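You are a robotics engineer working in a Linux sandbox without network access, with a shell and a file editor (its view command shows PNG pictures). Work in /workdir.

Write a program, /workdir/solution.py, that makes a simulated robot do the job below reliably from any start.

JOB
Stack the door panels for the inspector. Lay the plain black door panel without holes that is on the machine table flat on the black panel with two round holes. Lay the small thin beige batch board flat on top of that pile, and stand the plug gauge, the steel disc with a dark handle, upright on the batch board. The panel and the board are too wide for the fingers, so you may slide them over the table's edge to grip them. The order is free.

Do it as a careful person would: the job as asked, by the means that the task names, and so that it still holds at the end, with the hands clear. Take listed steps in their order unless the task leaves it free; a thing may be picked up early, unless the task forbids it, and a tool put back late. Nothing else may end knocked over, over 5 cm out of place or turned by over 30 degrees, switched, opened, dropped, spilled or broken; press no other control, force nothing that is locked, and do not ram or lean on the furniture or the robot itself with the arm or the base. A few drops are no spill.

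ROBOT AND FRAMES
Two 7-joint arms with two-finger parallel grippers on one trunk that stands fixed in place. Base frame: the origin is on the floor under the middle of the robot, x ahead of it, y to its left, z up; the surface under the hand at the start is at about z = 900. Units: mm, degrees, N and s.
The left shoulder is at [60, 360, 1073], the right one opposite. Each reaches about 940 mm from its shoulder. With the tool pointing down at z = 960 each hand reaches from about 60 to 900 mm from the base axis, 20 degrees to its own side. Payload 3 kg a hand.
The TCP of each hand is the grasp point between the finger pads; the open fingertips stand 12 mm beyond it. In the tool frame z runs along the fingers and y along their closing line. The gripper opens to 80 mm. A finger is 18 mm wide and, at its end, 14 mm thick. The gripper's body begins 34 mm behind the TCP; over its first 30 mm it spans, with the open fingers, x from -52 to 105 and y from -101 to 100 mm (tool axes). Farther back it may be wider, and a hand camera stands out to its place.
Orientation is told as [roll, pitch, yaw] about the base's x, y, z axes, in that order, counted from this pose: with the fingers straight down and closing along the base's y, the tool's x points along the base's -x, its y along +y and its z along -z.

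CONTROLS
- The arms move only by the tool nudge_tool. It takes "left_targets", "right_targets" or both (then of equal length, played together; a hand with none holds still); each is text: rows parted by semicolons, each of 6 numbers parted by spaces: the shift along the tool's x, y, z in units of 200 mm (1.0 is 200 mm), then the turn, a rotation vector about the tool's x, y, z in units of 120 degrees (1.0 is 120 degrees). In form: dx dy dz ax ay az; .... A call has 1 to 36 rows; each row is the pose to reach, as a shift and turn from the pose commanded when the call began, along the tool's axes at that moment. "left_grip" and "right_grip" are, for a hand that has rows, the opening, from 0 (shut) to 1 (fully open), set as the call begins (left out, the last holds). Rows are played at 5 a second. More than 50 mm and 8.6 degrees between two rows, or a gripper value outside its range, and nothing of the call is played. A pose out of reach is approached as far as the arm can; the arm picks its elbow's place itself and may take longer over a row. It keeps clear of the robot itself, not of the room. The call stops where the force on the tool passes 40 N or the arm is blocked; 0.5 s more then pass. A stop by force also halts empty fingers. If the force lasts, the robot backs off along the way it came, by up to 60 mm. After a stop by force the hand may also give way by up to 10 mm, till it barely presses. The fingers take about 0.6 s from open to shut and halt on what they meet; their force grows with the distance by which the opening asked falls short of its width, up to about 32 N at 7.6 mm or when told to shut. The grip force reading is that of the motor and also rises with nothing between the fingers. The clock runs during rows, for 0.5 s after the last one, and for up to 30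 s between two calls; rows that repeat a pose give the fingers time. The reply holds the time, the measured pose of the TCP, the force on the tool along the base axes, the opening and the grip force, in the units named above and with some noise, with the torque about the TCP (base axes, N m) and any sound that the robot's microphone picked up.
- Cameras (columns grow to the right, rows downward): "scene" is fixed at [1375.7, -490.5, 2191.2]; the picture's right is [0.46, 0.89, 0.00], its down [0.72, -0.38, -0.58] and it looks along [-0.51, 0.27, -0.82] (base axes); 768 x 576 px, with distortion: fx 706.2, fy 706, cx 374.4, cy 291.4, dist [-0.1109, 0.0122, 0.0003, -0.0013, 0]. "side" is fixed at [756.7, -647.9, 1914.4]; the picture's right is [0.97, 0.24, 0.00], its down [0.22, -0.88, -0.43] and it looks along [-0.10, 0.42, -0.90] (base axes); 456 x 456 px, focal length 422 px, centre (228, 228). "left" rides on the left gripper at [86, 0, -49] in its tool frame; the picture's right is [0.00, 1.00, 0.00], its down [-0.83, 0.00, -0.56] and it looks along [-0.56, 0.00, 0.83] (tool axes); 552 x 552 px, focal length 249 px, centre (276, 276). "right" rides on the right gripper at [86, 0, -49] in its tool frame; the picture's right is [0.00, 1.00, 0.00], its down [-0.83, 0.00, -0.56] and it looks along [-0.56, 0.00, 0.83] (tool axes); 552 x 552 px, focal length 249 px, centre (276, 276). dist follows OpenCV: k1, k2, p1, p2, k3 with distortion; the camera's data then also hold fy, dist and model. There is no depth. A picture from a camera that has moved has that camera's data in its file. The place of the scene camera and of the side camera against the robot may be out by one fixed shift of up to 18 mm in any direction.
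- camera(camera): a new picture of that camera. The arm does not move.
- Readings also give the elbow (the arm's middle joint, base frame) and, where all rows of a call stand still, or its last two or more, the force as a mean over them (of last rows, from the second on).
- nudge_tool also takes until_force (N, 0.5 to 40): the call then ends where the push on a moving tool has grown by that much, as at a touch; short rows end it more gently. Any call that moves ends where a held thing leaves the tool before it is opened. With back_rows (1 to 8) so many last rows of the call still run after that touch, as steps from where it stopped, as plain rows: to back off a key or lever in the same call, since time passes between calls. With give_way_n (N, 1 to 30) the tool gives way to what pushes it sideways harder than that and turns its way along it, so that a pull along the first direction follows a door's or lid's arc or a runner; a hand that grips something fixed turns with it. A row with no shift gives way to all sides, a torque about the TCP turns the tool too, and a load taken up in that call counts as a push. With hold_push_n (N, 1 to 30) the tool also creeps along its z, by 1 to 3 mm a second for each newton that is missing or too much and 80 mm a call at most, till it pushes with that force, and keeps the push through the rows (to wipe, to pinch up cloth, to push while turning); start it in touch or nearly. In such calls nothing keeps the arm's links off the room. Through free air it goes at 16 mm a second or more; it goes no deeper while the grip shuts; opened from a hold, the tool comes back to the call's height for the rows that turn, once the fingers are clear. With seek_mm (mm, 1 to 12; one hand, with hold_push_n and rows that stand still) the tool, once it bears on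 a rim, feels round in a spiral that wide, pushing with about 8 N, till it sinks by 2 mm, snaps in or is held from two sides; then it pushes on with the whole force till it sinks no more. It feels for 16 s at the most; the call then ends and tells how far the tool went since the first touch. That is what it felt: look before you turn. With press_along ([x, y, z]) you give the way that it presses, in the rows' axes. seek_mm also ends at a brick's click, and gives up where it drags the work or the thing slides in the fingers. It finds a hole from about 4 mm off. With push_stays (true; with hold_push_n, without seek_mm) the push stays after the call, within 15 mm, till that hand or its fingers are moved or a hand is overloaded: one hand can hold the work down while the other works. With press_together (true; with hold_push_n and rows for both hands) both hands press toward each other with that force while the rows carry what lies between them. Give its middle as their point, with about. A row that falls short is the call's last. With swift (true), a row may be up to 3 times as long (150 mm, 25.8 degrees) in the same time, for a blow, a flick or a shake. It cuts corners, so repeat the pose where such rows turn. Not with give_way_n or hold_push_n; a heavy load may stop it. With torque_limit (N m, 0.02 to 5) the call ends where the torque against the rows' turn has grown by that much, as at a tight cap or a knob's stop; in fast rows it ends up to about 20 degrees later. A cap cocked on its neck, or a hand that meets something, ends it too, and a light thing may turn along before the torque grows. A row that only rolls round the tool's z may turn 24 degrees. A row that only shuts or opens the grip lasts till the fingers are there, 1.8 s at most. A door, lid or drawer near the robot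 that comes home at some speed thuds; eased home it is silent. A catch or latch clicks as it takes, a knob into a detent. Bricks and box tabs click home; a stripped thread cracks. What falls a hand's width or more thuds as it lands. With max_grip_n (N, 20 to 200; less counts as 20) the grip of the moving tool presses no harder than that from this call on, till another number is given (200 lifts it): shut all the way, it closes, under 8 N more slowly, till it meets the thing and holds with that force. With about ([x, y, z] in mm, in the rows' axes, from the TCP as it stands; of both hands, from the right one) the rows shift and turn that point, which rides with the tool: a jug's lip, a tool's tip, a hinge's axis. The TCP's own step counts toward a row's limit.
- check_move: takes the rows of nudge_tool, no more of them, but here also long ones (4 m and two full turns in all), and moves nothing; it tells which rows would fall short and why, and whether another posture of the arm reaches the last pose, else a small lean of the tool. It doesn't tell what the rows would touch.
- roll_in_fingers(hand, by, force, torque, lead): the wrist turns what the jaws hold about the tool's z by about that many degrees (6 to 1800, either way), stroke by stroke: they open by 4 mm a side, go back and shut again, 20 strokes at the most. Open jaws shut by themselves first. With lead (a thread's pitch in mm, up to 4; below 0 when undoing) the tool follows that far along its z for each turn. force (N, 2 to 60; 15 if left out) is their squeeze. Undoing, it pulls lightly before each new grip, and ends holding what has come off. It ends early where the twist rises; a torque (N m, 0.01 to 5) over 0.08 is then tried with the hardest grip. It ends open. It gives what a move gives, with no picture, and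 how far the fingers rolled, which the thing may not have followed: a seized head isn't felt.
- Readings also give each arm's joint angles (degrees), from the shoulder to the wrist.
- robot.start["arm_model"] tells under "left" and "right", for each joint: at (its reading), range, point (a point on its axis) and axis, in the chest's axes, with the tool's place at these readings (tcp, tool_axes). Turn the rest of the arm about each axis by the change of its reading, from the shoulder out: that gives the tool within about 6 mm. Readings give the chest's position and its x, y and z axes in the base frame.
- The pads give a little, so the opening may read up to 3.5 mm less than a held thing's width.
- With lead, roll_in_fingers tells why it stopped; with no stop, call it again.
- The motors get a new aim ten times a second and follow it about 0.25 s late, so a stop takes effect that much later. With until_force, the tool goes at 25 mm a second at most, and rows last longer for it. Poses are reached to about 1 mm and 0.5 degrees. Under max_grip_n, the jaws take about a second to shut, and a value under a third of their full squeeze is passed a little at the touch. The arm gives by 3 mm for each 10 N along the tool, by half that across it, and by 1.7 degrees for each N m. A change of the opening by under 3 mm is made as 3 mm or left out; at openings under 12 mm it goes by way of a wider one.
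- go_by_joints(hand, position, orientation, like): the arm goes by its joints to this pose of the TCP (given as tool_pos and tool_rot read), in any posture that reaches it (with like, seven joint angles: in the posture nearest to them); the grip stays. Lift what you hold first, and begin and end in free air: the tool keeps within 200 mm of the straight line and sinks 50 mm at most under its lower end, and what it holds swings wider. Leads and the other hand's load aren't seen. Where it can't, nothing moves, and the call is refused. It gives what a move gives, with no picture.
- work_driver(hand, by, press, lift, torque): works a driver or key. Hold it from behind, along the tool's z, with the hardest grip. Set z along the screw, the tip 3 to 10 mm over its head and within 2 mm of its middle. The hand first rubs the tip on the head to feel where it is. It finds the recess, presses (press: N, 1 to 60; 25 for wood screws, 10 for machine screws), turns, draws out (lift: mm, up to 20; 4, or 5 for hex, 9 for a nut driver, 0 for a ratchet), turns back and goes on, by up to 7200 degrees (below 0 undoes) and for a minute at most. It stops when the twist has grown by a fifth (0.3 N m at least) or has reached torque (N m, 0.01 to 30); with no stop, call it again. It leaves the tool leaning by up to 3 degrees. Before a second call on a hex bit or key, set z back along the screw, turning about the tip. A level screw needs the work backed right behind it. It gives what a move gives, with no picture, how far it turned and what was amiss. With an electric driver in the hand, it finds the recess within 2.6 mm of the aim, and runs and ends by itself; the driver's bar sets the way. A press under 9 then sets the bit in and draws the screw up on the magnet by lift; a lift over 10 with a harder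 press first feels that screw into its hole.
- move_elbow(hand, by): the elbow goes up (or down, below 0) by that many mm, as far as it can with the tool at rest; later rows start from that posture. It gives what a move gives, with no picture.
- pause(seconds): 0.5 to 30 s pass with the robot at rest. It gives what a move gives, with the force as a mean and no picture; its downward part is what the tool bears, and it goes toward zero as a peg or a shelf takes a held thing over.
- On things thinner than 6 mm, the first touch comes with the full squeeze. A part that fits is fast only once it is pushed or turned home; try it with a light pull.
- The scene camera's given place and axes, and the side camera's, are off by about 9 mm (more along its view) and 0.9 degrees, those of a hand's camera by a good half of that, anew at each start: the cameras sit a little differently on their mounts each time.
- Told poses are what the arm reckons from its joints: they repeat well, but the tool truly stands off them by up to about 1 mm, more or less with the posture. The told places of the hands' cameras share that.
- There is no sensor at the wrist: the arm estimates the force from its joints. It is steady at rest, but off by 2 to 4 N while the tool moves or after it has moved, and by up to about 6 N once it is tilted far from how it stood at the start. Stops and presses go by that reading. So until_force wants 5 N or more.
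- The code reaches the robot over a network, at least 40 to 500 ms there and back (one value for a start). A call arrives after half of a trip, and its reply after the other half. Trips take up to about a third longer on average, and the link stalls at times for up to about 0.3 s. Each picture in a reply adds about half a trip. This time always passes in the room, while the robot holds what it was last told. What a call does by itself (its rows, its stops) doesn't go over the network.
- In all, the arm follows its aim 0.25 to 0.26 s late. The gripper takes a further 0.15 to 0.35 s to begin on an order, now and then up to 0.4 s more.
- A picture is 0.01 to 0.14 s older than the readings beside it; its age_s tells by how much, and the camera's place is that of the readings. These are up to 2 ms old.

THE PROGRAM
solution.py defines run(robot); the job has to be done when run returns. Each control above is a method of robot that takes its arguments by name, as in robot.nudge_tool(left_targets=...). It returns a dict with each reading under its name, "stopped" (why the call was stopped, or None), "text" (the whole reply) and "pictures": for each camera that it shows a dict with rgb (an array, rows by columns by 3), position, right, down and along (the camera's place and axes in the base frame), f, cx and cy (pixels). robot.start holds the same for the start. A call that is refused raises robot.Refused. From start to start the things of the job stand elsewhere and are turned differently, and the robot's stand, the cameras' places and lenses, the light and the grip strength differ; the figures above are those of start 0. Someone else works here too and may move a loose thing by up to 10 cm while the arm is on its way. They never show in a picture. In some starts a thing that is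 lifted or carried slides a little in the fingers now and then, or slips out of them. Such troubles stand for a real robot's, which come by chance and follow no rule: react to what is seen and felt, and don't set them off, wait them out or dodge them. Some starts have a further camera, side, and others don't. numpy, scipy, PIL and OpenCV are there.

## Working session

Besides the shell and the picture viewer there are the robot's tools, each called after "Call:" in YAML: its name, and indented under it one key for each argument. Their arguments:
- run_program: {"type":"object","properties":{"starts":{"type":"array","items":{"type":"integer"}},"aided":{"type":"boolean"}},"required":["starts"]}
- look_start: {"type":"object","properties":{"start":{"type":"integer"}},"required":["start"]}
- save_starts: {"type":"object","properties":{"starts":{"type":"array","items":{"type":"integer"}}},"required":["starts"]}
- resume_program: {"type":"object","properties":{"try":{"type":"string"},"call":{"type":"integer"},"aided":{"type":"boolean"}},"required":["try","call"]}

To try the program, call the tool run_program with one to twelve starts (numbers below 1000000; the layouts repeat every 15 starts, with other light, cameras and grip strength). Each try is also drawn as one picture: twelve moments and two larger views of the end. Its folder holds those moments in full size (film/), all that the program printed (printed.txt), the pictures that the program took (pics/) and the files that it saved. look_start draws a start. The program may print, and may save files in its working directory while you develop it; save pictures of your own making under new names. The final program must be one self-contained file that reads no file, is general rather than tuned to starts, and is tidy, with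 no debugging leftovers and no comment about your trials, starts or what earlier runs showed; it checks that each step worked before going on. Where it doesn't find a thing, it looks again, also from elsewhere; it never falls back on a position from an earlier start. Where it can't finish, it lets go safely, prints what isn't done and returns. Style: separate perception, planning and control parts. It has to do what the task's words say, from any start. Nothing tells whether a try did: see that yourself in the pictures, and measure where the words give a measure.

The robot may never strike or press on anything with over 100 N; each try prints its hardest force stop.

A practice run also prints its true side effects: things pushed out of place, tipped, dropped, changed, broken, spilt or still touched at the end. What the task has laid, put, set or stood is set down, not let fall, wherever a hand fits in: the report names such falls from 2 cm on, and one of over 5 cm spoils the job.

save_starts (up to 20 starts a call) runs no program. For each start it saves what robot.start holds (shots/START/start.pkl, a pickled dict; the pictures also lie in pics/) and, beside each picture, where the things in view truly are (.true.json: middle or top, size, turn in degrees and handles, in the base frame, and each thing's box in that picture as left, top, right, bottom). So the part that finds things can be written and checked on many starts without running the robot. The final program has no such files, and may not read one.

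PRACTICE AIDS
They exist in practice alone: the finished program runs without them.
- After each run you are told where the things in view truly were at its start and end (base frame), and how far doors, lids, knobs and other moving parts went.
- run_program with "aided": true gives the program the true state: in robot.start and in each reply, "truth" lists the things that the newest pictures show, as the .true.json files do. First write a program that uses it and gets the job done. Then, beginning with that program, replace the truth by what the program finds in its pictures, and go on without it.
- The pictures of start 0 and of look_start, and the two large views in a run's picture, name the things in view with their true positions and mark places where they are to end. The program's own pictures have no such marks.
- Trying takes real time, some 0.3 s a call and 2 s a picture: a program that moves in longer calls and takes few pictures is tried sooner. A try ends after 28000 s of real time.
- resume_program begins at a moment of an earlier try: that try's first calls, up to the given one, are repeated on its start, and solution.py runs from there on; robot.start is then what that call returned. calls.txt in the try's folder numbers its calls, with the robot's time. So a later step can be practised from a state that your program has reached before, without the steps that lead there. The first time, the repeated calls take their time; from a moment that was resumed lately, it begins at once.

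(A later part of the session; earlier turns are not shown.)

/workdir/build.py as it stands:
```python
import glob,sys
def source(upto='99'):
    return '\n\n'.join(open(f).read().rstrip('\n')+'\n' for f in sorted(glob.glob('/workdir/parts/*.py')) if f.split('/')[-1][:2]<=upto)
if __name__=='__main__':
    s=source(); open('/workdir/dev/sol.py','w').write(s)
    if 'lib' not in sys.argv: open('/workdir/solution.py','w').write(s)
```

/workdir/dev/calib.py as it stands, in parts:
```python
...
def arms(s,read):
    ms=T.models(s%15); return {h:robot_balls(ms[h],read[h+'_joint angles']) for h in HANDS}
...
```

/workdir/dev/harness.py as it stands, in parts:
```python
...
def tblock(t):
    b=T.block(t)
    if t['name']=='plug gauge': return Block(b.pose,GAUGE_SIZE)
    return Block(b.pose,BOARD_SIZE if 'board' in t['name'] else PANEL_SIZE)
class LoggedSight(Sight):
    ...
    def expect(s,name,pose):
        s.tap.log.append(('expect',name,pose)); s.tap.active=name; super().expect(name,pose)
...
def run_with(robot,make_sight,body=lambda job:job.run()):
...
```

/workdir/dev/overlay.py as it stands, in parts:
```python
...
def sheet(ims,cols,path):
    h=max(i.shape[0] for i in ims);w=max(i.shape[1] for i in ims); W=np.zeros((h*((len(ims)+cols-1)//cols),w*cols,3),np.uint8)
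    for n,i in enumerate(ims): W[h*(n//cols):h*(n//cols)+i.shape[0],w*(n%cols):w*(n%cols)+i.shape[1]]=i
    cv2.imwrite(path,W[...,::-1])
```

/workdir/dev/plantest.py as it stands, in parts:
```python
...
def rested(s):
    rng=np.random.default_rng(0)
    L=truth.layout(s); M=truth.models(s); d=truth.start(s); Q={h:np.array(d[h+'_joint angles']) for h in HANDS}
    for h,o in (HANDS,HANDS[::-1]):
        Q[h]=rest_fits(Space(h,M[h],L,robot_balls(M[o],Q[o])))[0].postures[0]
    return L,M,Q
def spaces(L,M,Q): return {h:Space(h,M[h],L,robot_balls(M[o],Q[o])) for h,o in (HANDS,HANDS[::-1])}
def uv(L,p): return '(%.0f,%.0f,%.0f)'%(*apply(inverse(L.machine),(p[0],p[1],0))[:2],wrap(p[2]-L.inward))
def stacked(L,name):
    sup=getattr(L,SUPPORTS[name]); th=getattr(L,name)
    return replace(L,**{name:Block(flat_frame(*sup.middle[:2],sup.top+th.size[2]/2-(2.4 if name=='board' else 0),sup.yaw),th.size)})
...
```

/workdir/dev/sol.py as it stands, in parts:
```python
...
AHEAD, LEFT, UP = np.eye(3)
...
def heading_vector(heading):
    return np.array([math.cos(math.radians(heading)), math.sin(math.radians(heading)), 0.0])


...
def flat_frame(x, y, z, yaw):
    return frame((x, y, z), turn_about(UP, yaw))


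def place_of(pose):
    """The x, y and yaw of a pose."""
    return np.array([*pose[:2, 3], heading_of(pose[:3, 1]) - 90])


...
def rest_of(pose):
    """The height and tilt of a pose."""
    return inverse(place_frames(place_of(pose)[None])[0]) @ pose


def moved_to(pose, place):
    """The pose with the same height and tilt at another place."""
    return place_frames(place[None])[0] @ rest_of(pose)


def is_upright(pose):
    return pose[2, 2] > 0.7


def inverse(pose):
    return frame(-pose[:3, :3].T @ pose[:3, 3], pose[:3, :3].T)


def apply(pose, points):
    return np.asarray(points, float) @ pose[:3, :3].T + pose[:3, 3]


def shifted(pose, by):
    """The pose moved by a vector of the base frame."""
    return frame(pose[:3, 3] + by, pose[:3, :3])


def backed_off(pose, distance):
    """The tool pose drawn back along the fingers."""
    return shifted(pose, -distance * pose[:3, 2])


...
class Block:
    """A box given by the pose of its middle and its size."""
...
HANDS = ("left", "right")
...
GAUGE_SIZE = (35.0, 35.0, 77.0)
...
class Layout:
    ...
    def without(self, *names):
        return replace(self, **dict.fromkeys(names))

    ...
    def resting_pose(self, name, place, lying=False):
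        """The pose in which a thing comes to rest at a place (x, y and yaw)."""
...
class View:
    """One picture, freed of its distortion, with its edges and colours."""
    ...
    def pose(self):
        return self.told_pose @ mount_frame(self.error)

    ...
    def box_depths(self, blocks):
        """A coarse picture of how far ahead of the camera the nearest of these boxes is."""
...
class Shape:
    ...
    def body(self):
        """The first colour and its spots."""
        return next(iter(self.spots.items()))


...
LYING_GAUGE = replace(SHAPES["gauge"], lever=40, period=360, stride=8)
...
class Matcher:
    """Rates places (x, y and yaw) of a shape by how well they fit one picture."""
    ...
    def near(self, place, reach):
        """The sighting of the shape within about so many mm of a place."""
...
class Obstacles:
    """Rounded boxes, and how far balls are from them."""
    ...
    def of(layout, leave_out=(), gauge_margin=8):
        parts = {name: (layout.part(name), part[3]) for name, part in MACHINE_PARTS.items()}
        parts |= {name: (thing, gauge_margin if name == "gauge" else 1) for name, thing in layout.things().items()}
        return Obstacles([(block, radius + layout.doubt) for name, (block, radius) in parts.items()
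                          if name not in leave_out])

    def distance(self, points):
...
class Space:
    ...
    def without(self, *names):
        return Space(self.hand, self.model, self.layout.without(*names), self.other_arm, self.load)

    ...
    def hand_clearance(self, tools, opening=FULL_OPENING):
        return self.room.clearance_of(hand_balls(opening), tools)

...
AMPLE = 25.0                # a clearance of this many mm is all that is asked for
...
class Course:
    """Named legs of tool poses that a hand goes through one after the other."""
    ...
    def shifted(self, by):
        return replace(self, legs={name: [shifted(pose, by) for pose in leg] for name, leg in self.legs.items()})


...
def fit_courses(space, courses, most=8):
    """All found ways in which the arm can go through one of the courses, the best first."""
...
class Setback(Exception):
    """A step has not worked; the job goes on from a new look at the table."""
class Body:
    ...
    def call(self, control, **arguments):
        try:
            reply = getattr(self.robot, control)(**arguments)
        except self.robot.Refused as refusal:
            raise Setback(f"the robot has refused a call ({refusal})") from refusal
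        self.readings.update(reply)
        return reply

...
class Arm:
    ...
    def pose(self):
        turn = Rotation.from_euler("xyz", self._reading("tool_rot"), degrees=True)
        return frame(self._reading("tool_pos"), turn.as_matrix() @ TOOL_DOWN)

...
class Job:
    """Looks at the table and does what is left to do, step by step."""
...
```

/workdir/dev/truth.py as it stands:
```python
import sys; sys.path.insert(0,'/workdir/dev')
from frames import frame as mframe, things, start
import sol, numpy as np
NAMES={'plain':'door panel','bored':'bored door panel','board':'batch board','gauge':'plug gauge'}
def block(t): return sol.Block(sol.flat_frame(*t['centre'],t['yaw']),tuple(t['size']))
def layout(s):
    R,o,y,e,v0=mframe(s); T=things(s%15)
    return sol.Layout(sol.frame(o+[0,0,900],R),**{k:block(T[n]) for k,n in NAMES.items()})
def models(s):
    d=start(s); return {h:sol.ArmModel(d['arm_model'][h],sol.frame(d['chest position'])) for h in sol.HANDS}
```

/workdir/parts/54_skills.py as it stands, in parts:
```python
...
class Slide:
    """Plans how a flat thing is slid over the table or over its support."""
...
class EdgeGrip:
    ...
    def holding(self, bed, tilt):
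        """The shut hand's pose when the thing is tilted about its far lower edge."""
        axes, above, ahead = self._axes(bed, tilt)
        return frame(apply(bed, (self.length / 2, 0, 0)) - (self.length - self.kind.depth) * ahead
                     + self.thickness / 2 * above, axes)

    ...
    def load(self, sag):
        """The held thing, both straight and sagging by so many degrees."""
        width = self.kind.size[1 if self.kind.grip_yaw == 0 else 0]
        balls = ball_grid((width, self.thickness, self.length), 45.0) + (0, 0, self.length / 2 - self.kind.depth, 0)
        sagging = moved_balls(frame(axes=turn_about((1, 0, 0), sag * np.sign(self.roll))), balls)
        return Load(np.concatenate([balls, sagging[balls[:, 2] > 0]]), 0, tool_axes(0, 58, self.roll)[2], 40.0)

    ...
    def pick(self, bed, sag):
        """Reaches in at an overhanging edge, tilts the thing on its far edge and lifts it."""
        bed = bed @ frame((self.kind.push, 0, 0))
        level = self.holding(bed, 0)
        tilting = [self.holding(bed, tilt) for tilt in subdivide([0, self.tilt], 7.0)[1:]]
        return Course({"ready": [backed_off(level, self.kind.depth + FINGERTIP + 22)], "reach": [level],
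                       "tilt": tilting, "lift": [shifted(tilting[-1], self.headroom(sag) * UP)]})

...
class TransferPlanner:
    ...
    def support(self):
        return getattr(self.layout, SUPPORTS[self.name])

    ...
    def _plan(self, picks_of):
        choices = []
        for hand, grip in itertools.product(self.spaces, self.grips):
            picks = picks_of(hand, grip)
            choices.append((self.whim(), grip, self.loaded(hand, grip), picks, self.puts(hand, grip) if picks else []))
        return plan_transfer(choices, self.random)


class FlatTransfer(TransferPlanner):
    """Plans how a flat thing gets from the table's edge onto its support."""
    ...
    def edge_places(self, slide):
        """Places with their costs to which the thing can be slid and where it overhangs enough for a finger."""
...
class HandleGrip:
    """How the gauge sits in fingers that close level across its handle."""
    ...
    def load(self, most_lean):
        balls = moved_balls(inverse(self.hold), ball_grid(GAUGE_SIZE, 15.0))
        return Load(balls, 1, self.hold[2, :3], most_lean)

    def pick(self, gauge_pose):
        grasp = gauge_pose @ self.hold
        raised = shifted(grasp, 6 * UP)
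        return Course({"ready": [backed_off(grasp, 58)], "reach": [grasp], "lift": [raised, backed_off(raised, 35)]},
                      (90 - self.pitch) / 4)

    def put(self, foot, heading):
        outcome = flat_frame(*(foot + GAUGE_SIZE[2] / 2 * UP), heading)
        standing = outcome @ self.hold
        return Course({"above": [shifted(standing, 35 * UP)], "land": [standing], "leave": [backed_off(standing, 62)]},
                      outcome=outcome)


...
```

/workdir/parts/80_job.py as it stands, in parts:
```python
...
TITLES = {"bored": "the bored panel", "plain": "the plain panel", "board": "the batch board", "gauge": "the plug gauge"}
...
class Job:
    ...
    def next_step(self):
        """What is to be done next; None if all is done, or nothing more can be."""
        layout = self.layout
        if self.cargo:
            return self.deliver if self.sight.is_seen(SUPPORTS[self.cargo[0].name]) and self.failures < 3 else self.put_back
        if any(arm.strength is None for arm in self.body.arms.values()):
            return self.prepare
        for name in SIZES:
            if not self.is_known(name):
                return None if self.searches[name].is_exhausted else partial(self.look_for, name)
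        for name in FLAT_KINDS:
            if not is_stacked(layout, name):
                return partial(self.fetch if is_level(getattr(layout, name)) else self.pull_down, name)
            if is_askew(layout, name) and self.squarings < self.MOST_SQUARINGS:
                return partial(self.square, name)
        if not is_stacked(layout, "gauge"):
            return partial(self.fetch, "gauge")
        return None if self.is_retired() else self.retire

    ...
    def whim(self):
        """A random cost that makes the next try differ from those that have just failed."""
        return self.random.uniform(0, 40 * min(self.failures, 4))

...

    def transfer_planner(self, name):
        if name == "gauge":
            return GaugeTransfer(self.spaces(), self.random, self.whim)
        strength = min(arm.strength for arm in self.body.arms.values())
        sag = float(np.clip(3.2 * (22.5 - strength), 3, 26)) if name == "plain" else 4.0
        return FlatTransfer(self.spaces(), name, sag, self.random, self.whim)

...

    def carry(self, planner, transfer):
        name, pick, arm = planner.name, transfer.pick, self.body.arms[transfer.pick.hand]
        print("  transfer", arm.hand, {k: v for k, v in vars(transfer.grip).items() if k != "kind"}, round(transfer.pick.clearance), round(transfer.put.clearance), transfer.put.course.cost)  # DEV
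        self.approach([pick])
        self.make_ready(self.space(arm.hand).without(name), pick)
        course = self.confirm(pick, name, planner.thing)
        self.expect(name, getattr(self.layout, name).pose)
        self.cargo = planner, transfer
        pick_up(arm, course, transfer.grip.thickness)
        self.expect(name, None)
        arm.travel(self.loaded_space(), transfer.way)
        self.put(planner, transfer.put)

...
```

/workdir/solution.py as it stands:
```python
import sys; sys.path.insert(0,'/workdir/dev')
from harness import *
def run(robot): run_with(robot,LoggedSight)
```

```bash
cd /workdir && export OMP_NUM_THREADS=1 OPENBLAS_NUM_THREADS=1 && python3 - <<'EOF'
import re
p='parts/54_skills.py'; s=open(p).read()
a=s.index("    def put(self, foot, heading):")
s=s[:a]+'''    def put(self, outcome):
        landed = outcome @ self.hold
        return Course({"above": [shifted(landed, 35 * UP)], "land": [landed], "leave": [backed_off(landed, 62)]},
                      outcome=outcome)


class GaugeTransfer(TransferPlanner):
    """Plans how the gauge, standing or lying, gets upright onto the board."""

    HEADINGS = range(0, 360, 20)
    STANDING_GRIPS = [HandleGrip(*numbers) for numbers in (
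        (90, 0), (70, 0), (56, 0), (48, 0), (68, 180), (45, 180), (20, 180), (10, 180, 3, 20), (4, 180, 3, 15))]
    LYING_GRIPS = [HandleGrip(20, 180, 6), HandleGrip(12, 180, 6), HandleGrip(4, 180, 6, 15)]

    def __init__(self, spaces, random, whim):
        super().__init__(spaces, "gauge", random, whim)
        self.is_standing = is_upright(self.thing.pose)
        self.grips = self.STANDING_GRIPS if self.is_standing else self.LYING_GRIPS

    def loaded(self, hand, grip):
        return self.spaces[hand].without("gauge").holding(grip.load(35.0 if self.is_standing else 125.0))

    def _fit(self, hand, grip, courses, least):
        space = self.loaded(hand, grip)
        gaps = [space.hand_clearance(course.steps).min() for course in courses]
        return fit_courses(space, [replace(course, cost=course.cost + max(0.0, AMPLE - gap))
                                   for course, gap in zip(courses, gaps) if gap >= least], most=5)

    def _all_ways_round(self, middle):
        return [flat_frame(*middle, heading) for heading in self.HEADINGS]

    def picks(self, hand, grip):
        poses = self._all_ways_round(self.thing.middle) if self.is_standing else [self.thing.pose]
        return self._fit(hand, grip, [grip.pick(pose) for pose in poses], 3 if self.is_standing else 0)

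    def puts(self, hand, grip):
        middle = (*self.support.middle[:2], self.support.top + GAUGE_SIZE[2] / 2)
        return self._fit(hand, grip, [grip.put(pose) for pose in self._all_ways_round(middle)], 8)

    def plan(self):
        return self._plan(self.picks)


class GaugeShift(GaugeTransfer):
    """Plans how a lying gauge that no hand can stand up is laid down where one can."""

    def __init__(self, spaces, random, whim):
        super().__init__(spaces, random, whim)
        self.grips = [HandleGrip(pitch, roll, 6, 32) for pitch in (-34, -20, -6, 10, 24, 36) for roll in (0, 180)]

    @cached_property
    def _handy_poses(self):
        """Poses on the bare table from which it can be stood up, the best first."""
        layout, along = self.layout.without("gauge"), apply(inverse(self.layout.machine), self.thing.middle)[1]
        middles = apply(layout.machine, list(itertools.product((150, 250, 350), along + np.arange(-400, 401, 100), [20])))
        middles = middles[Obstacles.of(layout, ("table",)).distance(middles) > 100]
        poses = [layout.resting_pose("gauge", middle * (1, 1, 0) + heading * UP, lying=True)
                 for middle in middles for heading in range(0, 360, 45)]
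        fits = [fit for hand, grip in itertools.product(self.spaces, self.LYING_GRIPS) if GaugeTransfer.puts(self, hand, grip)
                for fit in self._fit(hand, grip, [replace(grip.pick(pose), outcome=pose) for pose in poses], 0)
                if fit.clearance >= AMPLE]
        handy = {id(fit.course.outcome): fit.course.outcome for fit in fits}.values()
        return sorted(handy, key=lambda pose: np.linalg.norm(pose[:3, 3] - self.thing.middle))[:40]

    def puts(self, hand, grip):
        return self._fit(hand, grip, [grip.put(pose) for pose in self._handy_poses], 0)
'''
s=s.replace('''                      (90 - self.pitch) / 4)''','''                      math.degrees(math.acos(min(1.0, -grasp[2, 2]))) / 4)''')
open(p,'w').write(s)
EOF
python3 build.py lib; cat > dev/lying.py <<'EOF'
from plantest import *
for s in map(int,sys.argv[1:]):
    L,M,Q=rested(s); L=stacked(stacked(L,'plain'),'board'); rng=np.random.default_rng(s)
    g=L.gauge.middle; msg=''; t=time.time()
    for hd in range(0,360,45):
        place=np.array([*(g[:2]-(0 if s in (0,1,7) else 50)*heading_vector(L.inward)[:2]),L.inward+hd])
        L2=replace(L,gauge=Block(L.resting_pose('gauge',place,True),GAUGE_SIZE))
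        P=GaugeTransfer(spaces(L2,M,Q),rng,lambda:0.0)
        if P.plan(): r='ok'
        else:
            P=GaugeShift(spaces(L2,M,Q),rng,lambda:0.0); tr=P.plan()
            if tr:
                L3=replace(L,gauge=Block(tr.put.course.outcome,GAUGE_SIZE))
                r='sh%d'%tr.grip.pitch+('+' if GaugeTransfer(spaces(L3,M,Q),rng,lambda:0.0).plan() else 'FAIL')
            else: r='NO'+('p' if not any(P.picks(h,gr) for h in HANDS for gr in P.grips) else 'h%d'%len(P._handy_poses))
        msg+=' %d:%s'%(hd,r)
    print(s,uv(L,[*g[:2],0]),np.round(g[:2]),msg,'t %.0f'%(time.time()-t),flush=True)
EOF
cd dev && (python3 lying.py 0 1 2 3 4 5 6 7 > /tmp/a.txt 2>&1 & python3 lying.py 8 9 10 11 12 13 14 > /tmp/b.txt 2>&1; wait; cat /tmp/a.txt /tmp/b.txt)
```

```text
0 (302,-462,0) [ 852. -103.]  0:sh-20+ 45:sh-20+ 90:NOp 135:NOp 180:sh10+ 225:sh10+ 270:NOp 315:NOp t 4
1 (210,-231,45) [ 557. -447.]  0:ok 45:ok 90:ok 135:ok 180:sh-6+ 225:ok 270:sh-6+ 315:sh-6+ t 3
2 (533,-421,-45) [774. 687.]  0:sh-20+ 45:sh-34+ 90:NOp 135:ok 180:ok 225:ok 270:NOp 315:sh-20+ t 3
3 (360,-591,45) [ 444. -701.]  0:ok 45:ok 90:sh-6+ 135:sh-6+ 180:sh-6+ 225:sh-6+ 270:ok 315:ok t 6
4 (517,-440,45) [ 697. -812.]  0:sh-20+ 45:sh-20+ 90:NOp 135:ok 180:ok 225:ok 270:NOp 315:sh-20+ t 3
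5 (404,-214,0) [904. 195.]  0:sh-20+ 45:sh-20+ 90:NOp 135:ok 180:ok 225:ok 270:NOp 315:sh-20+ t 3
6 (371,-453,0) [771.   6.]  0:sh-6+ 45:ok 90:ok 135:ok 180:ok 225:sh-6+ 270:sh-6+ 315:sh-6+ t 6
7 (215,-234,45) [ 665. -417.]  0:ok 45:ok 90:ok 135:ok 180:ok 225:sh-6+ 270:sh-6+ 315:sh-6+ t 2
8 (303,-220,45) [ 702. -505.]  0:ok 45:ok 90:ok 135:ok 180:ok 225:ok 270:ok 315:ok t 1
9 (370,-584,0) [ 820. -275.]  0:ok 45:ok 90:ok 135:sh-6+ 180:sh-6+ 225:sh-6+ 270:ok 315:ok t 4
10 (420,-421,0) [870. 188.]  0:sh-6+ 45:sh-6+ 90:ok 135:ok 180:ok 225:ok 270:ok 315:sh-6+ t 4
11 (292,-218,0) [642. 191.]  0:ok 45:ok 90:ok 135:ok 180:ok 225:ok 270:ok 315:ok t 2
12 (514,-535,0) [864. -26.]  0:sh-20+ 45:sh-20+ 90:NOp 135:ok 180:ok 225:ok 270:NOp 315:sh-20+ t 4
13 (405,-565,0) [ 905. -206.]  0:sh-20+ 45:sh-20+ 90:sh-34+ 135:sh10+ 180:sh10+ 225:ok 270:ok 315:sh-20+ t 7
14 (252,-301,0) [602.   8.]  0:ok 45:ok 90:ok 135:ok 180:ok 225:ok 270:ok 315:ok t 2
```

```bash
cd /workdir && export OMP_NUM_THREADS=1 OPENBLAS_NUM_THREADS=1 && python3 - <<'EOF'
p='parts/54_skills.py'; s=open(p).read()
s=s.replace('''    def puts(self, hand, grip):
        return self._fit(hand, grip, [grip.put(pose) for pose in self._handy_poses], 0)
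''','''    def picks(self, hand, grip):
        """Fingers that come at a slant turn the gauge their way as they shut."""
        courses = []
        for slant in (0, -20, 20, -40, 40):
            courses.append(grip.pick(moved_to(self.thing.pose, place_of(self.thing.pose) + slant * UP)))
            courses[-1].cost += abs(slant)
        return self._fit(hand, grip, courses, 0)

    def puts(self, hand, grip):
        return self._fit(hand, grip, [grip.put(pose) for pose in self._handy_poses], 0)
''')
open(p,'w').write(s)
p='parts/80_job.py'; s=open(p).read()
old=s[s.index("    def transfer_planner(self, name):"):s.index("    def carry(self, planner, transfer):")]
new='''    def fetch_flat(self, name):
        """Carries a flat thing to its support if a hand can take it where it lies, else slides it toward the edge."""
        strength = min(arm.strength for arm in self.body.arms.values())
        sag = float(np.clip(3.2 * (22.5 - strength), 3, 26)) if name == "plain" else 4.0
        planner, slide = FlatTransfer(self.spaces(), name, sag, self.random, self.whim), Slide(self.layout, name)
        if self.whim() < 80 and (transfer := planner.plan()):
            self.carry(planner, transfer)
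        elif transfer := planner.plan([(place, cost + self.whim()) for place, cost in planner.edge_places(slide)]):
            self.slide(slide, transfer.pick.course.place)
        else:
            raise Setback(f"no way is found to move {TITLES[name]}")

    def fetch_gauge(self):
        """Stands the gauge on the board or, if it lies so that no hand can do that, lays it elsewhere."""
        for kind in (GaugeTransfer,) if is_upright(self.layout.gauge.pose) else (GaugeTransfer, GaugeShift):
            planner = kind(self.spaces(), self.random, self.whim)
            if transfer := planner.plan():
                return self.carry(planner, transfer)
        raise Setback(f"no way is found to move {TITLES['gauge']}")

'''
s=s.replace(old,new)
s=s.replace('partial(self.fetch if is_level','partial(self.fetch_flat if is_level').replace('return partial(self.fetch, "gauge")','return self.fetch_gauge')
open(p,'w').write(s)
EOF
python3 build.py lib; cd dev && (python3 lying.py 0 2 4 > /tmp/a.txt 2>&1 & python3 lying.py 5 12 > /tmp/b.txt 2>&1; wait; cat /tmp/a.txt /tmp/b.txt); cd ..; cat dev/logged.py dev/harness.py; sed -n 250,270p runs/029_start107/calls.txt 2>/dev/null | cut -c1-110 || ls
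```

```text
0 (302,-462,0) [ 852. -103.]  0:sh-20+ 45:sh-20+ 90:sh-34+ 135:sh10+ 180:sh10+ 225:sh10+ 270:NOp 315:sh-20+ t 7
2 (533,-421,-45) [774. 687.]  0:sh-20+ 45:sh-34+ 90:sh24+ 135:ok 180:ok 225:ok 270:sh36+ 315:sh-20+ t 5
4 (517,-440,45) [ 697. -812.]  0:sh-20+ 45:sh-20+ 90:sh10+ 135:ok 180:ok 225:ok 270:sh-34+ 315:sh-20+ t 5
5 (404,-214,0) [904. 195.]  0:sh-20+ 45:sh-20+ 90:sh-34+ 135:ok 180:ok 225:ok 270:sh24+ 315:sh-20+ t 5
12 (514,-535,0) [864. -26.]  0:sh-20+ 45:sh-20+ 90:sh24+ 135:ok 180:ok 225:ok 270:sh24+ 315:sh-20+ t 8
import sys; sys.path.insert(0,'/workdir/dev')
from harness import *
def run(robot): run_with(robot,LoggedSight)
"""Development harness: logs calls, and can stand in the truth for perception."""
import sys,os,pickle,time,traceback
os.environ.setdefault('OMP_NUM_THREADS','1')
sys.path.insert(0,'/workdir/dev')
import numpy as np, sol, truth as T
from sol import *
NAMES={v:k for k,v in T.NAMES.items()}
def on_trolley(tap,t,rep):
    if t['name']!='door panel': return False
    if not hasattr(tap,'machine') or callable(tap.machine):
        c=[x['centre'] for x in rep['truth'] if x['name']=='bored door panel'][0]
        tap.number=int(np.argmin([np.linalg.norm(T.layout(k).bored.middle-c) for k in range(15)])); tap.machine=T.layout(tap.number).machine
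    return apply(inverse(tap.machine),t['centre'])[1]>650
class Tap:
    """Wraps the robot; keeps every reply (without pixels) and the latest truth."""
    def __init__(s,robot):
        s.r=robot; s.start=robot.start; s.Refused=robot.Refused; s.log=[]; s.true={}; s.fresh=set(); s.active=None; s.n=-1; s.note('start',{},robot.start)
    def note(s,name,args,rep):
        e={k:v for k,v in rep.items() if k not in('pictures','text')}
        e['pictures']={c:{k:v for k,v in p.items() if k!='rgb'} for c,p in rep.get('pictures',{}).items()}
        s.log.append((name,args,e)); s.n+=1
        e['truth']=[t for t in rep.get('truth',[]) if t['name'] in NAMES and not on_trolley(s,t,rep)]
        for t in e['truth']:
            old=s.true.get(NAMES.get(t['name']))
            if old and NAMES[t['name']]!=s.active and np.linalg.norm(np.subtract(old['centre'],t['centre']))>4: print('   [%d] MOVED %s'%(s.n,NAMES[t['name']]),old['centre'],'->',t['centre'],old['yaw'],t['yaw'],t['tilt'])
            if t['name'] in NAMES: s.true[NAMES[t['name']]]=t; s.fresh.add(NAMES[t['name']])
        if rep.get('stopped') and 'as much as was asked' not in str(rep['stopped']): print('   [%d] %s'%(s.n,rep['stopped'].split('(the readings')[0].replace('the force on the tool passed its limit','force')[:110]))
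        for k in rep:
            if 'out of reach' in k or 'sound' in k or 'heard' in k: print('   [%d] %s: %s'%(s.n,k,rep[k]))
    def __getattr__(s,name):
        def f(**a):
            try: rep=getattr(s.r,name)(**a)
            except s.Refused as e:
                print('   refused',name,str(e)[:150]); s.log.append((name,a,None)); s.n+=1; raise
            s.note(name,a,rep); return rep
        return f
def tblock(t):
    b=T.block(t)
    if t['name']=='plug gauge': return Block(b.pose,GAUGE_SIZE)
    return Block(b.pose,BOARD_SIZE if 'board' in t['name'] else PANEL_SIZE)
class LoggedSight(Sight):
    """The program's own perception; only prints how it compares with the truth, if that is there."""
    def __init__(s,tap): super().__init__(); s.tap=tap; s.last={}
    def expect(s,name,pose):
        s.tap.log.append(('expect',name,pose)); s.tap.active=name; super().expect(name,pose)
    def study(s,pictures,blocks,balls):
        t0=time.time(); super().study(pictures,blocks,balls); L=s.layout; out=[]
        for n in SIZES:
            b=getattr(L,n); t=s.tap.true.get(n)
            if n==s.held:
                if t: out.append('held %s %s tilt %s'%(n,t['centre'],t['tilt']))
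                continue
            if b is None: out.append(n+' ?'); continue
            flag='*' if s.is_sure(n) else '+' if s.is_seen(n) else '-'; key=(flag,s.belief.parts[n][0]); e=''
            if t: d=b.middle-t['centre']; y=0 if n=='gauge' else wrap(b.yaw-t['yaw'],180); big=np.abs(d).max()>5 or abs(y)>2; e=' err %.0f,%.0f,%.0f %.1f%s'%(*d,y,' !' if big and flag=='*' else '')
            if s.last.get(n)!=key or t and big and flag=='*': out.append('%s%s %s%s%s'%(n,flag,np.round([*b.middle,b.yaw]).astype(int).tolist(),'' if b.pose[2,2]>.9995 else ' tilt %.0f'%np.degrees(np.arccos(b.pose[2,2])),e))
            s.last[n]=key
        if out: print('   [%d] see %s:'%(s.tap.n,''.join(c[0].upper() for c in pictures if c in HANDS)),' | '.join(out))
        if s.tap.active and s.is_sure(s.tap.active): s.tap.active=None
def run_with(robot,make_sight,body=lambda job:job.run()):
    import contextlib
    tap=Tap(robot); t=time.time(); err=''
    with open('notes.txt','w',buffering=1) as f, contextlib.redirect_stdout(f):
        try: body(Job(Body(tap),make_sight(tap)))
        except Exception: err=traceback.format_exc(); print(err)
    pickle.dump(tap.log,open('log.pkl','wb'))
    txt=open('notes.txt').read()
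    print('END calls %d real %.0f steps %d setbacks %d %s'%(len(tap.log),time.time()-t,txt.count('STEP'),txt.count('Setback:'),err[-200:] or txt.splitlines()[-1]))
250 441.5 s nudge_tool
251 441.6 s camera
252 441.8 s camera
253 442.1 s camera
254 445.7 s nudge_tool
255 448.5 s nudge_tool
256 449.9 s nudge_tool
257 451.5 s nudge_tool
258 453.5 s nudge_tool
259 453.7 s camera
260 453.9 s camera
261 456.4 s nudge_tool
262 457.7 s go_by_joints
263 458.9 s go_by_joints
264 460.5 s go_by_joints
265 461.7 s go_by_joints
266 463.0 s go_by_joints
267 464.3 s go_by_joints
268 465.6 s go_by_joints
269 466.8 s go_by_joints
270 467.9 s nudge_tool
```

```bash
cd /workdir && cat > dev/resumed.py <<'EOF'
"""solution.py for resume_program (aided): from resumed import make; run=make('029_start107')"""
import sys; sys.path.insert(0,'/workdir/dev')
from harness import *
def make(name,body=None):
    def run(robot):
        first=pickle.load(open('/workdir/runs/%s/log.pkl'%name,'rb'))[0][2]
        rep={**first,**robot.start}; pics={}
        for c in first['pictures']:
            r=robot.camera(camera=c); pics|=r['pictures']; rep.update(r)
        rep['pictures']=pics; rep['truth']=first['truth']; robot.start=rep
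        def go(job):
            tap=job.body.robot; job.body.call('camera',camera='scene')
            for n in ('plain','board','gauge'):
                t=tap.true[n]; b=tblock(t)
                if t['centre'][2]>912:
                    pose=T.layout(tap.number).resting_pose(n,np.array([*t['centre'][:2],t['yaw']]),True) if t['tilt']>45 and n=='gauge' else flat_frame(*t['centre'],t['yaw'])
                    job.sight.expect(n,pose)
            b=tap.true['bored']; job.sight.expect('bored',moved_to(T.layout(tap.number).bored.pose,np.array([*b['centre'][:2],place_of(T.layout(tap.number).bored.pose)[2]])))
            (body or Job.run)(job)
        run_with(robot,LoggedSight,go)
    return run
EOF
cat > solution.py <<'EOF'
import sys; sys.path.insert(0,'/workdir/dev')
from resumed import make
run=make('029_start107')
EOF
cat dev/notes.sh dev/brief.sh
```

```text
#!/bin/bash
# compact view of a run's notes
for d in "$@"; do echo "== $d"; grep -vE "^(STEP look_at|layout|  touched|  slid|landed|lowered|eased|lifted|held|stood|   held|   true (board|gauge|plain).*tilt [1-9])" $d/notes.txt | cut -c1-170; done
#!/bin/bash
# only the troubles in a run's notes
for d in "$@"; do echo "== $d $(grep strength $d/notes.txt | cut -c1-30) $(ls $d/pics | grep -c side | sed 's/^0$/noside/;s/^[0-9]*$//')"; grep -E "Setback|MOVED|stopped|refused| !|Trace|Error|Not done|square|pull_down|put_back|deliver|sound|heard|reach| \?" $d/notes.txt | cut -c1-${W:-150}; done
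```

Call:
resume_program:
  try: "029_start107"
  call: 260
  aided: true

```text
start 107: the program ran to its end; ended at 632 s after 98 calls; force stops 0; side effects: none; picture: runs/030_start107/film.png
truly, at the start (base frame, mm): door panel middle [266.0, 658.0, 909.0], turned 57.0 degrees; bored door panel middle [562.0, 377.0, 909.0], turned 133.0 degrees; batch board middle [887.0, 117.0, 903.0], turned 89.0 degrees; plug gauge middle [774.0, 687.0, 938.0], turned -2.0 degrees; second cup bit middle [203.0, 710.0, 1102.0], turned to 0.0 degrees (shut 0.0, open 360.0); second boring head middle [202.0, 709.0, 1290.0], slid to -0.0 (shut 0.0, open 192.0); second depth wheel middle [170.0, 678.0, 1398.0], turned to 180.0 degrees (shut 0.0, open 180.0)
truly, at the end (base frame, mm): door panel middle [564.0, 382.0, 927.0], turned 136.0 degrees; bored door panel middle [562.0, 377.0, 909.0], turned 133.0 degrees; batch board middle [563.0, 384.0, 936.0], turned 126.0 degrees; plug gauge middle [561.0, 382.0, 977.0], turned -57.0 degrees; first boring head middle [29.0, 882.0, 1290.0], slid to -0.0 (shut 0.0, open 192.0); first cup bit middle [30.0, 883.0, 1102.0], turned to 0.0 degrees (shut 0.0, open 360.0); second depth wheel middle [170.0, 678.0, 1398.0], turned to 180.0 degrees (shut 0.0, open 180.0); second boring head middle [202.0, 709.0, 1290.0], slid to -0.0 (shut 0.0, open 192.0)
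truly, parts that move: second cup bit turns from 0 (shut) to 360 (open) degrees: 0 at the start, 0 to 0 on the way, 0 at the end; second boring head slides from 0 (shut) to 192 (open) mm: -0 at the start, -0 to -0 on the way, -0 at the end; second depth wheel turns from 0 (shut) to 180 (open) degrees: 180 at the start, 180 to 180 on the way, 180 at the end; first cup bit turns from 0 (shut) to 360 (open) degrees: 0 at the start, 0 to 0 on the way, 0 at the end; first boring head slides from 0 (shut) to 192 (open) mm: -0 at the start, -0 to -0 on the way, -0 at the end; bore button slides from 0 (shut) to 5 (open) mm: -0 at the start, -0 to -0 on the way, -0 at the end; motor start button slides from 0 (shut) to 5 (open) mm: -0 at the start, -0 to -0 on the way, -0 at the end; motor stop button slides from 0 (shut) to 5 (open) mm: -0 at the start, -0 to -0 on the way, -0 at the end
END calls 102 real 165 steps 9 setbacks 1 Done: the pile is stacked and the hands are clear.
```

```bash
cd /workdir && cat runs/030_start107/notes.txt | cut -c1-220
```

```text
   [1] MOVED plain [266.0, 658.0, 909.0] -> [564.0, 382.0, 927.0] 57.0 136.0 0
   [1] MOVED board [887.0, 117.0, 903.0] -> [563.0, 384.0, 936.0] 89.0 126.0 0
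   [1] MOVED gauge [774.0, 687.0, 938.0] -> [785.0, 566.0, 915.0] -2.0 29.0 96
   machine [ 88. 583.  45.] 1333 None
   [1] see RL: bored* [562, 377, 909, 133] err 0,0,0 -0.0 | plain+ [555, 379, 927, 135] err -9,-3,0 -0.7 | board+ [549, 381, 936, 124] err -14,-3,0 -2.0 | gauge+ [782, 551, 914, -74] tilt 96 err -3,-15,-1 0.0
STEP prepare  453.9
strength [18.2, 16.6]
STEP look_for ('plain',) 516.0
   [31] see L: plain* [564, 382, 927, 136] err -0,-0,0 -0.2 | board* [561, 383, 936, 125] err -2,-1,0 -0.6 | gauge* [782, 550, 914, -73] tilt 96 err -3,-16,-1 0.0 !
STEP fetch_gauge  530.0
  transfer left {'pitch': -6, 'roll': 0, 'short': 6, 'below_top': 32} 34 45 20.03055191040039
   [41] see L: plain+ [563, 383, 927, 136] err -1,1,0 -0.3 | gauge+ [785, 570, 914, 117] tilt 96 err -0,4,-1 0.0
Setback: the plug gauge is not where it was taken to be.
STEP look_for ('plain',) 543.5
   [48] see L: plain* [563, 382, 927, 136] err -1,0,0 -0.5
STEP look_for ('gauge',) 551.0
STEP look_for ('gauge',) 557.2
   [60] see L: gauge* [783, 568, 914, 116] tilt 96 err -2,2,-1 0.0
STEP fetch_gauge  568.8
  transfer left {'pitch': 4, 'roll': 180, 'short': 6, 'below_top': 15} 35 17 15.76007080078125
held 20.3 23.0 [0.5, -0.8, 2.8]
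lifted 20.3 23.2 [0.5, -0.5, -1.1]
   [75] see L: held gauge [561.0, 383.0, 1013.0] tilt 1
stood [-0.5 -0.3  0.1] 20.3 [-0.7, 1.0, 4.6]
STEP look_for ('gauge',) 612.6
   [84] see L: gauge* [559, 381, 978, -120] err -2,-1,0 0.0
STEP retire  617.2
Done: the pile is stacked and the hands are clear.
```

View /workdir/runs/030_start107/film.png

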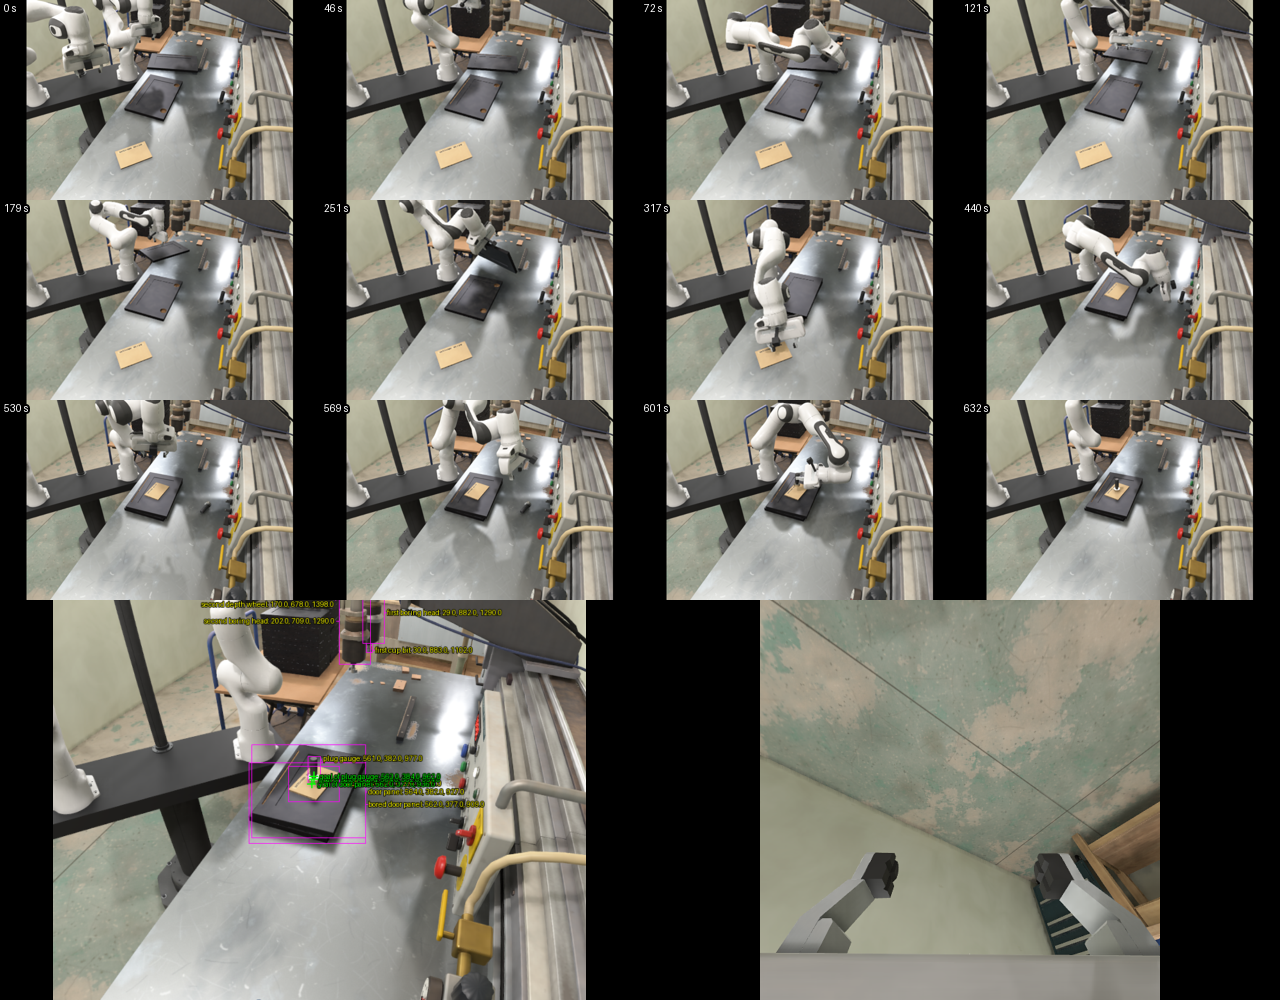

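```bash
cd /workdir && ls runs/030_start107/pics | head -40 | tr '\n' ' '; cat parts/40_views.py | sed -n 1,100p
```

```text
299_side.json 299_side.png 300_scene.json 300_scene.png 301_right.json 301_right.png 302_left.json 302_left.png 303_side.json 303_side.png 304_scene.json 304_scene.png 321_scene.json 321_scene.png 322_side.json 322_side.png 334_scene.json 334_scene.png 335_left.json 335_left.png 336_side.json 336_side.png 344_scene.json 344_scene.png 345_left.json 345_left.png 346_side.json 346_side.png 347_scene.json 347_scene.png 348_side.json 348_side.png 351_scene.json 351_scene.png 352_left.json 352_left.png 353_side.json 353_side.png 357_scene.json 357_scene.png # ======================================================================================
# Perception: pictures
# ======================================================================================

DIRECTIONS = 12             # edges are sorted into this many directions
COLOURS = ("dark", "black", "warm", "not warm", "beige")
COARSE = 4                  # what hides the table is worked out for every fourth pixel


def mount_frame(error):
    """The small shift (mm) and turn (degrees) by which a camera sits off its told pose."""
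    return frame(error[:3], Rotation.from_rotvec(error[3:], degrees=True).as_matrix())


def edge_masks(tones, valid):
    """For each direction, the pixels on an edge that runs about that way."""
    slopes = np.stack([cv2.Sobel(tones, cv2.CV_32F, *order, scale=1e4 / 8) for order in ((1, 0), (0, 1))])
    strongest = (slopes ** 2).sum(0).argmax(-1)
    across, down = np.take_along_axis(slopes, strongest[None, ..., None], -1)[..., 0]
    faint = max(120.0, 1.5 * float(np.median(np.hypot(across, down)[valid])))
    edges = (cv2.Canny(across.astype(np.int16), down.astype(np.int16), faint, 2 * faint, L2gradient=True) > 0) & valid
    directions = np.degrees(np.arctan2(-across[edges], down[edges]))
    masks = np.zeros((DIRECTIONS, *edges.shape), bool)
    masks[:, edges] = np.abs(wrap(directions - np.arange(DIRECTIONS)[:, None] * 180 / DIRECTIONS, 180)) < 19
    return list(masks)


def colour_masks(rgb, tones):
    """The pixels of each of the COLOURS, with the camera's colour cast taken out."""
    brightness, warmth = rgb.mean(-1), tones[..., 0] - tones[..., 2]
    warmth -= np.percentile(warmth[::COARSE, ::COARSE], 30)
    warm = warmth > 0.17
    return [(brightness < 170) & ~warm, (brightness < 110) & ~warm, warm, ~warm, (brightness > 90) & warm]


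class View:
    """One picture, freed of its distortion, with its edges and colours."""

    def __init__(self, camera, picture, error):
        """error is what is known of how the camera sits off its told pose."""
        self.camera, self.error, self.focus = camera, error, picture["f"]
        axes = np.column_stack([picture[axis] for axis in ("right", "down", "along")])
        self.told_pose = frame(picture["position"], Rotation.from_matrix(axes).as_matrix())
        self.rgb, self.valid, self.centre = self._straightened(picture)
        self.size = self.valid.shape[::-1]
        tones = np.log(cv2.GaussianBlur(self.rgb.astype(np.float32), (0, 0), 0.7) + 20)
        self.lightness = tones.mean(-1)
        # for each direction of edges and each colour: how far each pixel is from the nearest such pixel
        self.gaps = np.array([np.minimum(cv2.distanceTransform(np.uint8(~mask), cv2.DIST_L2, 5), 1000)
                              for mask in edge_masks(tones, self.valid) + colour_masks(self.rgb, tones)])

    @staticmethod
    def _straightened(picture):
        """The picture as a pinhole camera would take it, which of its pixels are real, and its centre."""
        rgb, border = np.asarray(picture["rgb"], np.uint8), 32 if "dist" in picture else 2
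        f, cx, cy = picture["f"], picture["cx"] - 0.5, picture["cy"] - 0.5
        lens = np.array([[f, 0, cx], [0, picture.get("fy", f), cy], [0, 0, 1]])
        pinhole = np.array([[f, 0, cx + border], [0, f, cy + border], [0, 0, 1]])
        maps = cv2.initUndistortRectifyMap(lens, np.array(picture.get("dist", [0] * 5), float), None, pinhole,
                                           [side + 2 * border for side in rgb.shape[1::-1]], cv2.CV_32FC1)
        real = cv2.remap(np.ones(rgb.shape[:2], np.uint8), *maps, cv2.INTER_NEAREST)
        return (cv2.remap(rgb, *maps, cv2.INTER_LINEAR, borderMode=cv2.BORDER_REPLICATE),
                cv2.erode(real, np.ones((5, 5)), borderValue=0) > 0, pinhole[:2, 2])

    @property
    def pose(self):
        return self.told_pose @ mount_frame(self.error)

    def pixels(self, x, y):
        """Rows and columns for picture coordinates (in focal lengths), kept within the picture."""
        return tuple(np.clip(value * self.focus + np.float32(centre + 0.5), 0, side - 1).astype(np.int32)
                     for value, centre, side in zip((y, x), self.centre[::-1], self.valid.shape))

    @cached_property
    def _rays(self):
        columns, rows = np.meshgrid(*(np.arange(COARSE / 2, side + COARSE / 2, COARSE) for side in self.size))
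        return np.float32(np.stack([columns - self.centre[0], rows - self.centre[1], np.full(rows.shape, self.focus)],
                                   axis=-1) / self.focus)

    def box_depths(self, blocks):
        """A coarse picture of how far ahead of the camera the nearest of these boxes is."""
        depths = np.full(self._rays.shape[:2], np.inf, np.float32)
        for block in blocks:
            camera = np.float32(inverse(block.pose) @ self.pose)
            with np.errstate(divide="ignore", invalid="ignore"):
                slowness = 1 / np.einsum("ij,rcj->irc", camera[:3, :3], self._rays)
                middles = -camera[:3, 3, None, None] * slowness
                halves = np.abs(np.float32(block.size)[:, None, None] / 2 * slowness)
                enters, leaves = (middles - halves).max(0), (middles + halves).min(0)
            depths = np.where((0 < enters) & (enters < leaves), np.minimum(depths, enters), depths)
        return depths

    def ball_depths(self, balls):
        """The same for balls."""
        depths, directions = np.full(self._rays.shape[:2], np.inf, np.float32), np.float32(unit(self._rays))
        for middle, radius in zip(np.float32(apply(inverse(self.pose), balls[:, :3])), balls[:, 3]):
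            if middle @ middle > radius ** 2:
                hit = directions @ middle > math.sqrt(middle @ middle - radius ** 2)
                depths[hit] = np.minimum(depths[hit], middle[2] - radius / 2)
        return depths
```

```bash
cd /workdir && export OMP_NUM_THREADS=1 && cat > /tmp/lg.py <<'EOF'
import sys; sys.path.insert(0,'/workdir/dev')
import json,numpy as np,cv2,truth as T
from sol import *
from PIL import Image
L=T.layout(2); tiles=[]
for n in ('335_left','345_left','352_left','358_left','336_side'):
    try: j=json.load(open('/workdir/runs/030_start107/pics/%s.json'%n))
    except Exception as e: print(e); continue
    j['rgb']=np.array(Image.open('/workdir/runs/030_start107/pics/%s.png'%n).convert('RGB'))
    v=View('left',j,np.zeros(6)); out=[]
    for place in ([784,567,116],[782,550,-73]):
        pose=L.resting_pose('gauge',np.array(place,float),True)
        m=Matcher(v,LYING_GAUGE,rest_of(pose),v.box_depths([])); s=m.near(place_of(pose),15.0)
        out.append((np.round(s.place).tolist(),round(float(s.quality),2),round(float(s.extent)),round(float(s.evidence)),round(s.distance)))
    print(n,out)
    c=apply(inverse(v.pose),[784,567,914]); x,y=(c[:2]/c[2]*v.focus+v.centre).astype(int)
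    tiles.append(cv2.resize(np.pad(v.rgb,((50,50),(50,50),(0,0)))[y:y+100,x:x+100],(300,300),interpolation=cv2.INTER_CUBIC))
Image.fromarray(np.hstack(tiles)).save('/workdir/out/sheet.png')
EOF
python3 /tmp/lg.py
```

```text
335_left [([792.0, 557.0, -253.0], 0.87, 146, 54, 463), ([776.0, 569.0, -58.0], 0.79, 177, 51, 460)]
345_left [([786.0, 563.0, -240.0], 0.6, 233, 23, 144), ([780.0, 569.0, -58.0], 0.67, 326, 54, 149)]
352_left [([784.0, 554.0, -236.0], 0.75, 136, 34, 452), ([778.0, 567.0, -66.0], 0.9, 175, 69, 455)]
358_left [([772.0, 560.0, -234.0], 0.56, 177, 10, 296), ([767.0, 563.0, -59.0], 0.69, 239, 46, 297)]
336_side [([774.0, 571.0, -230.0], 0.67, 67, 11, 1798), ([763.0, 567.0, -63.0], 0.78, 95, 26, 1803)]
```

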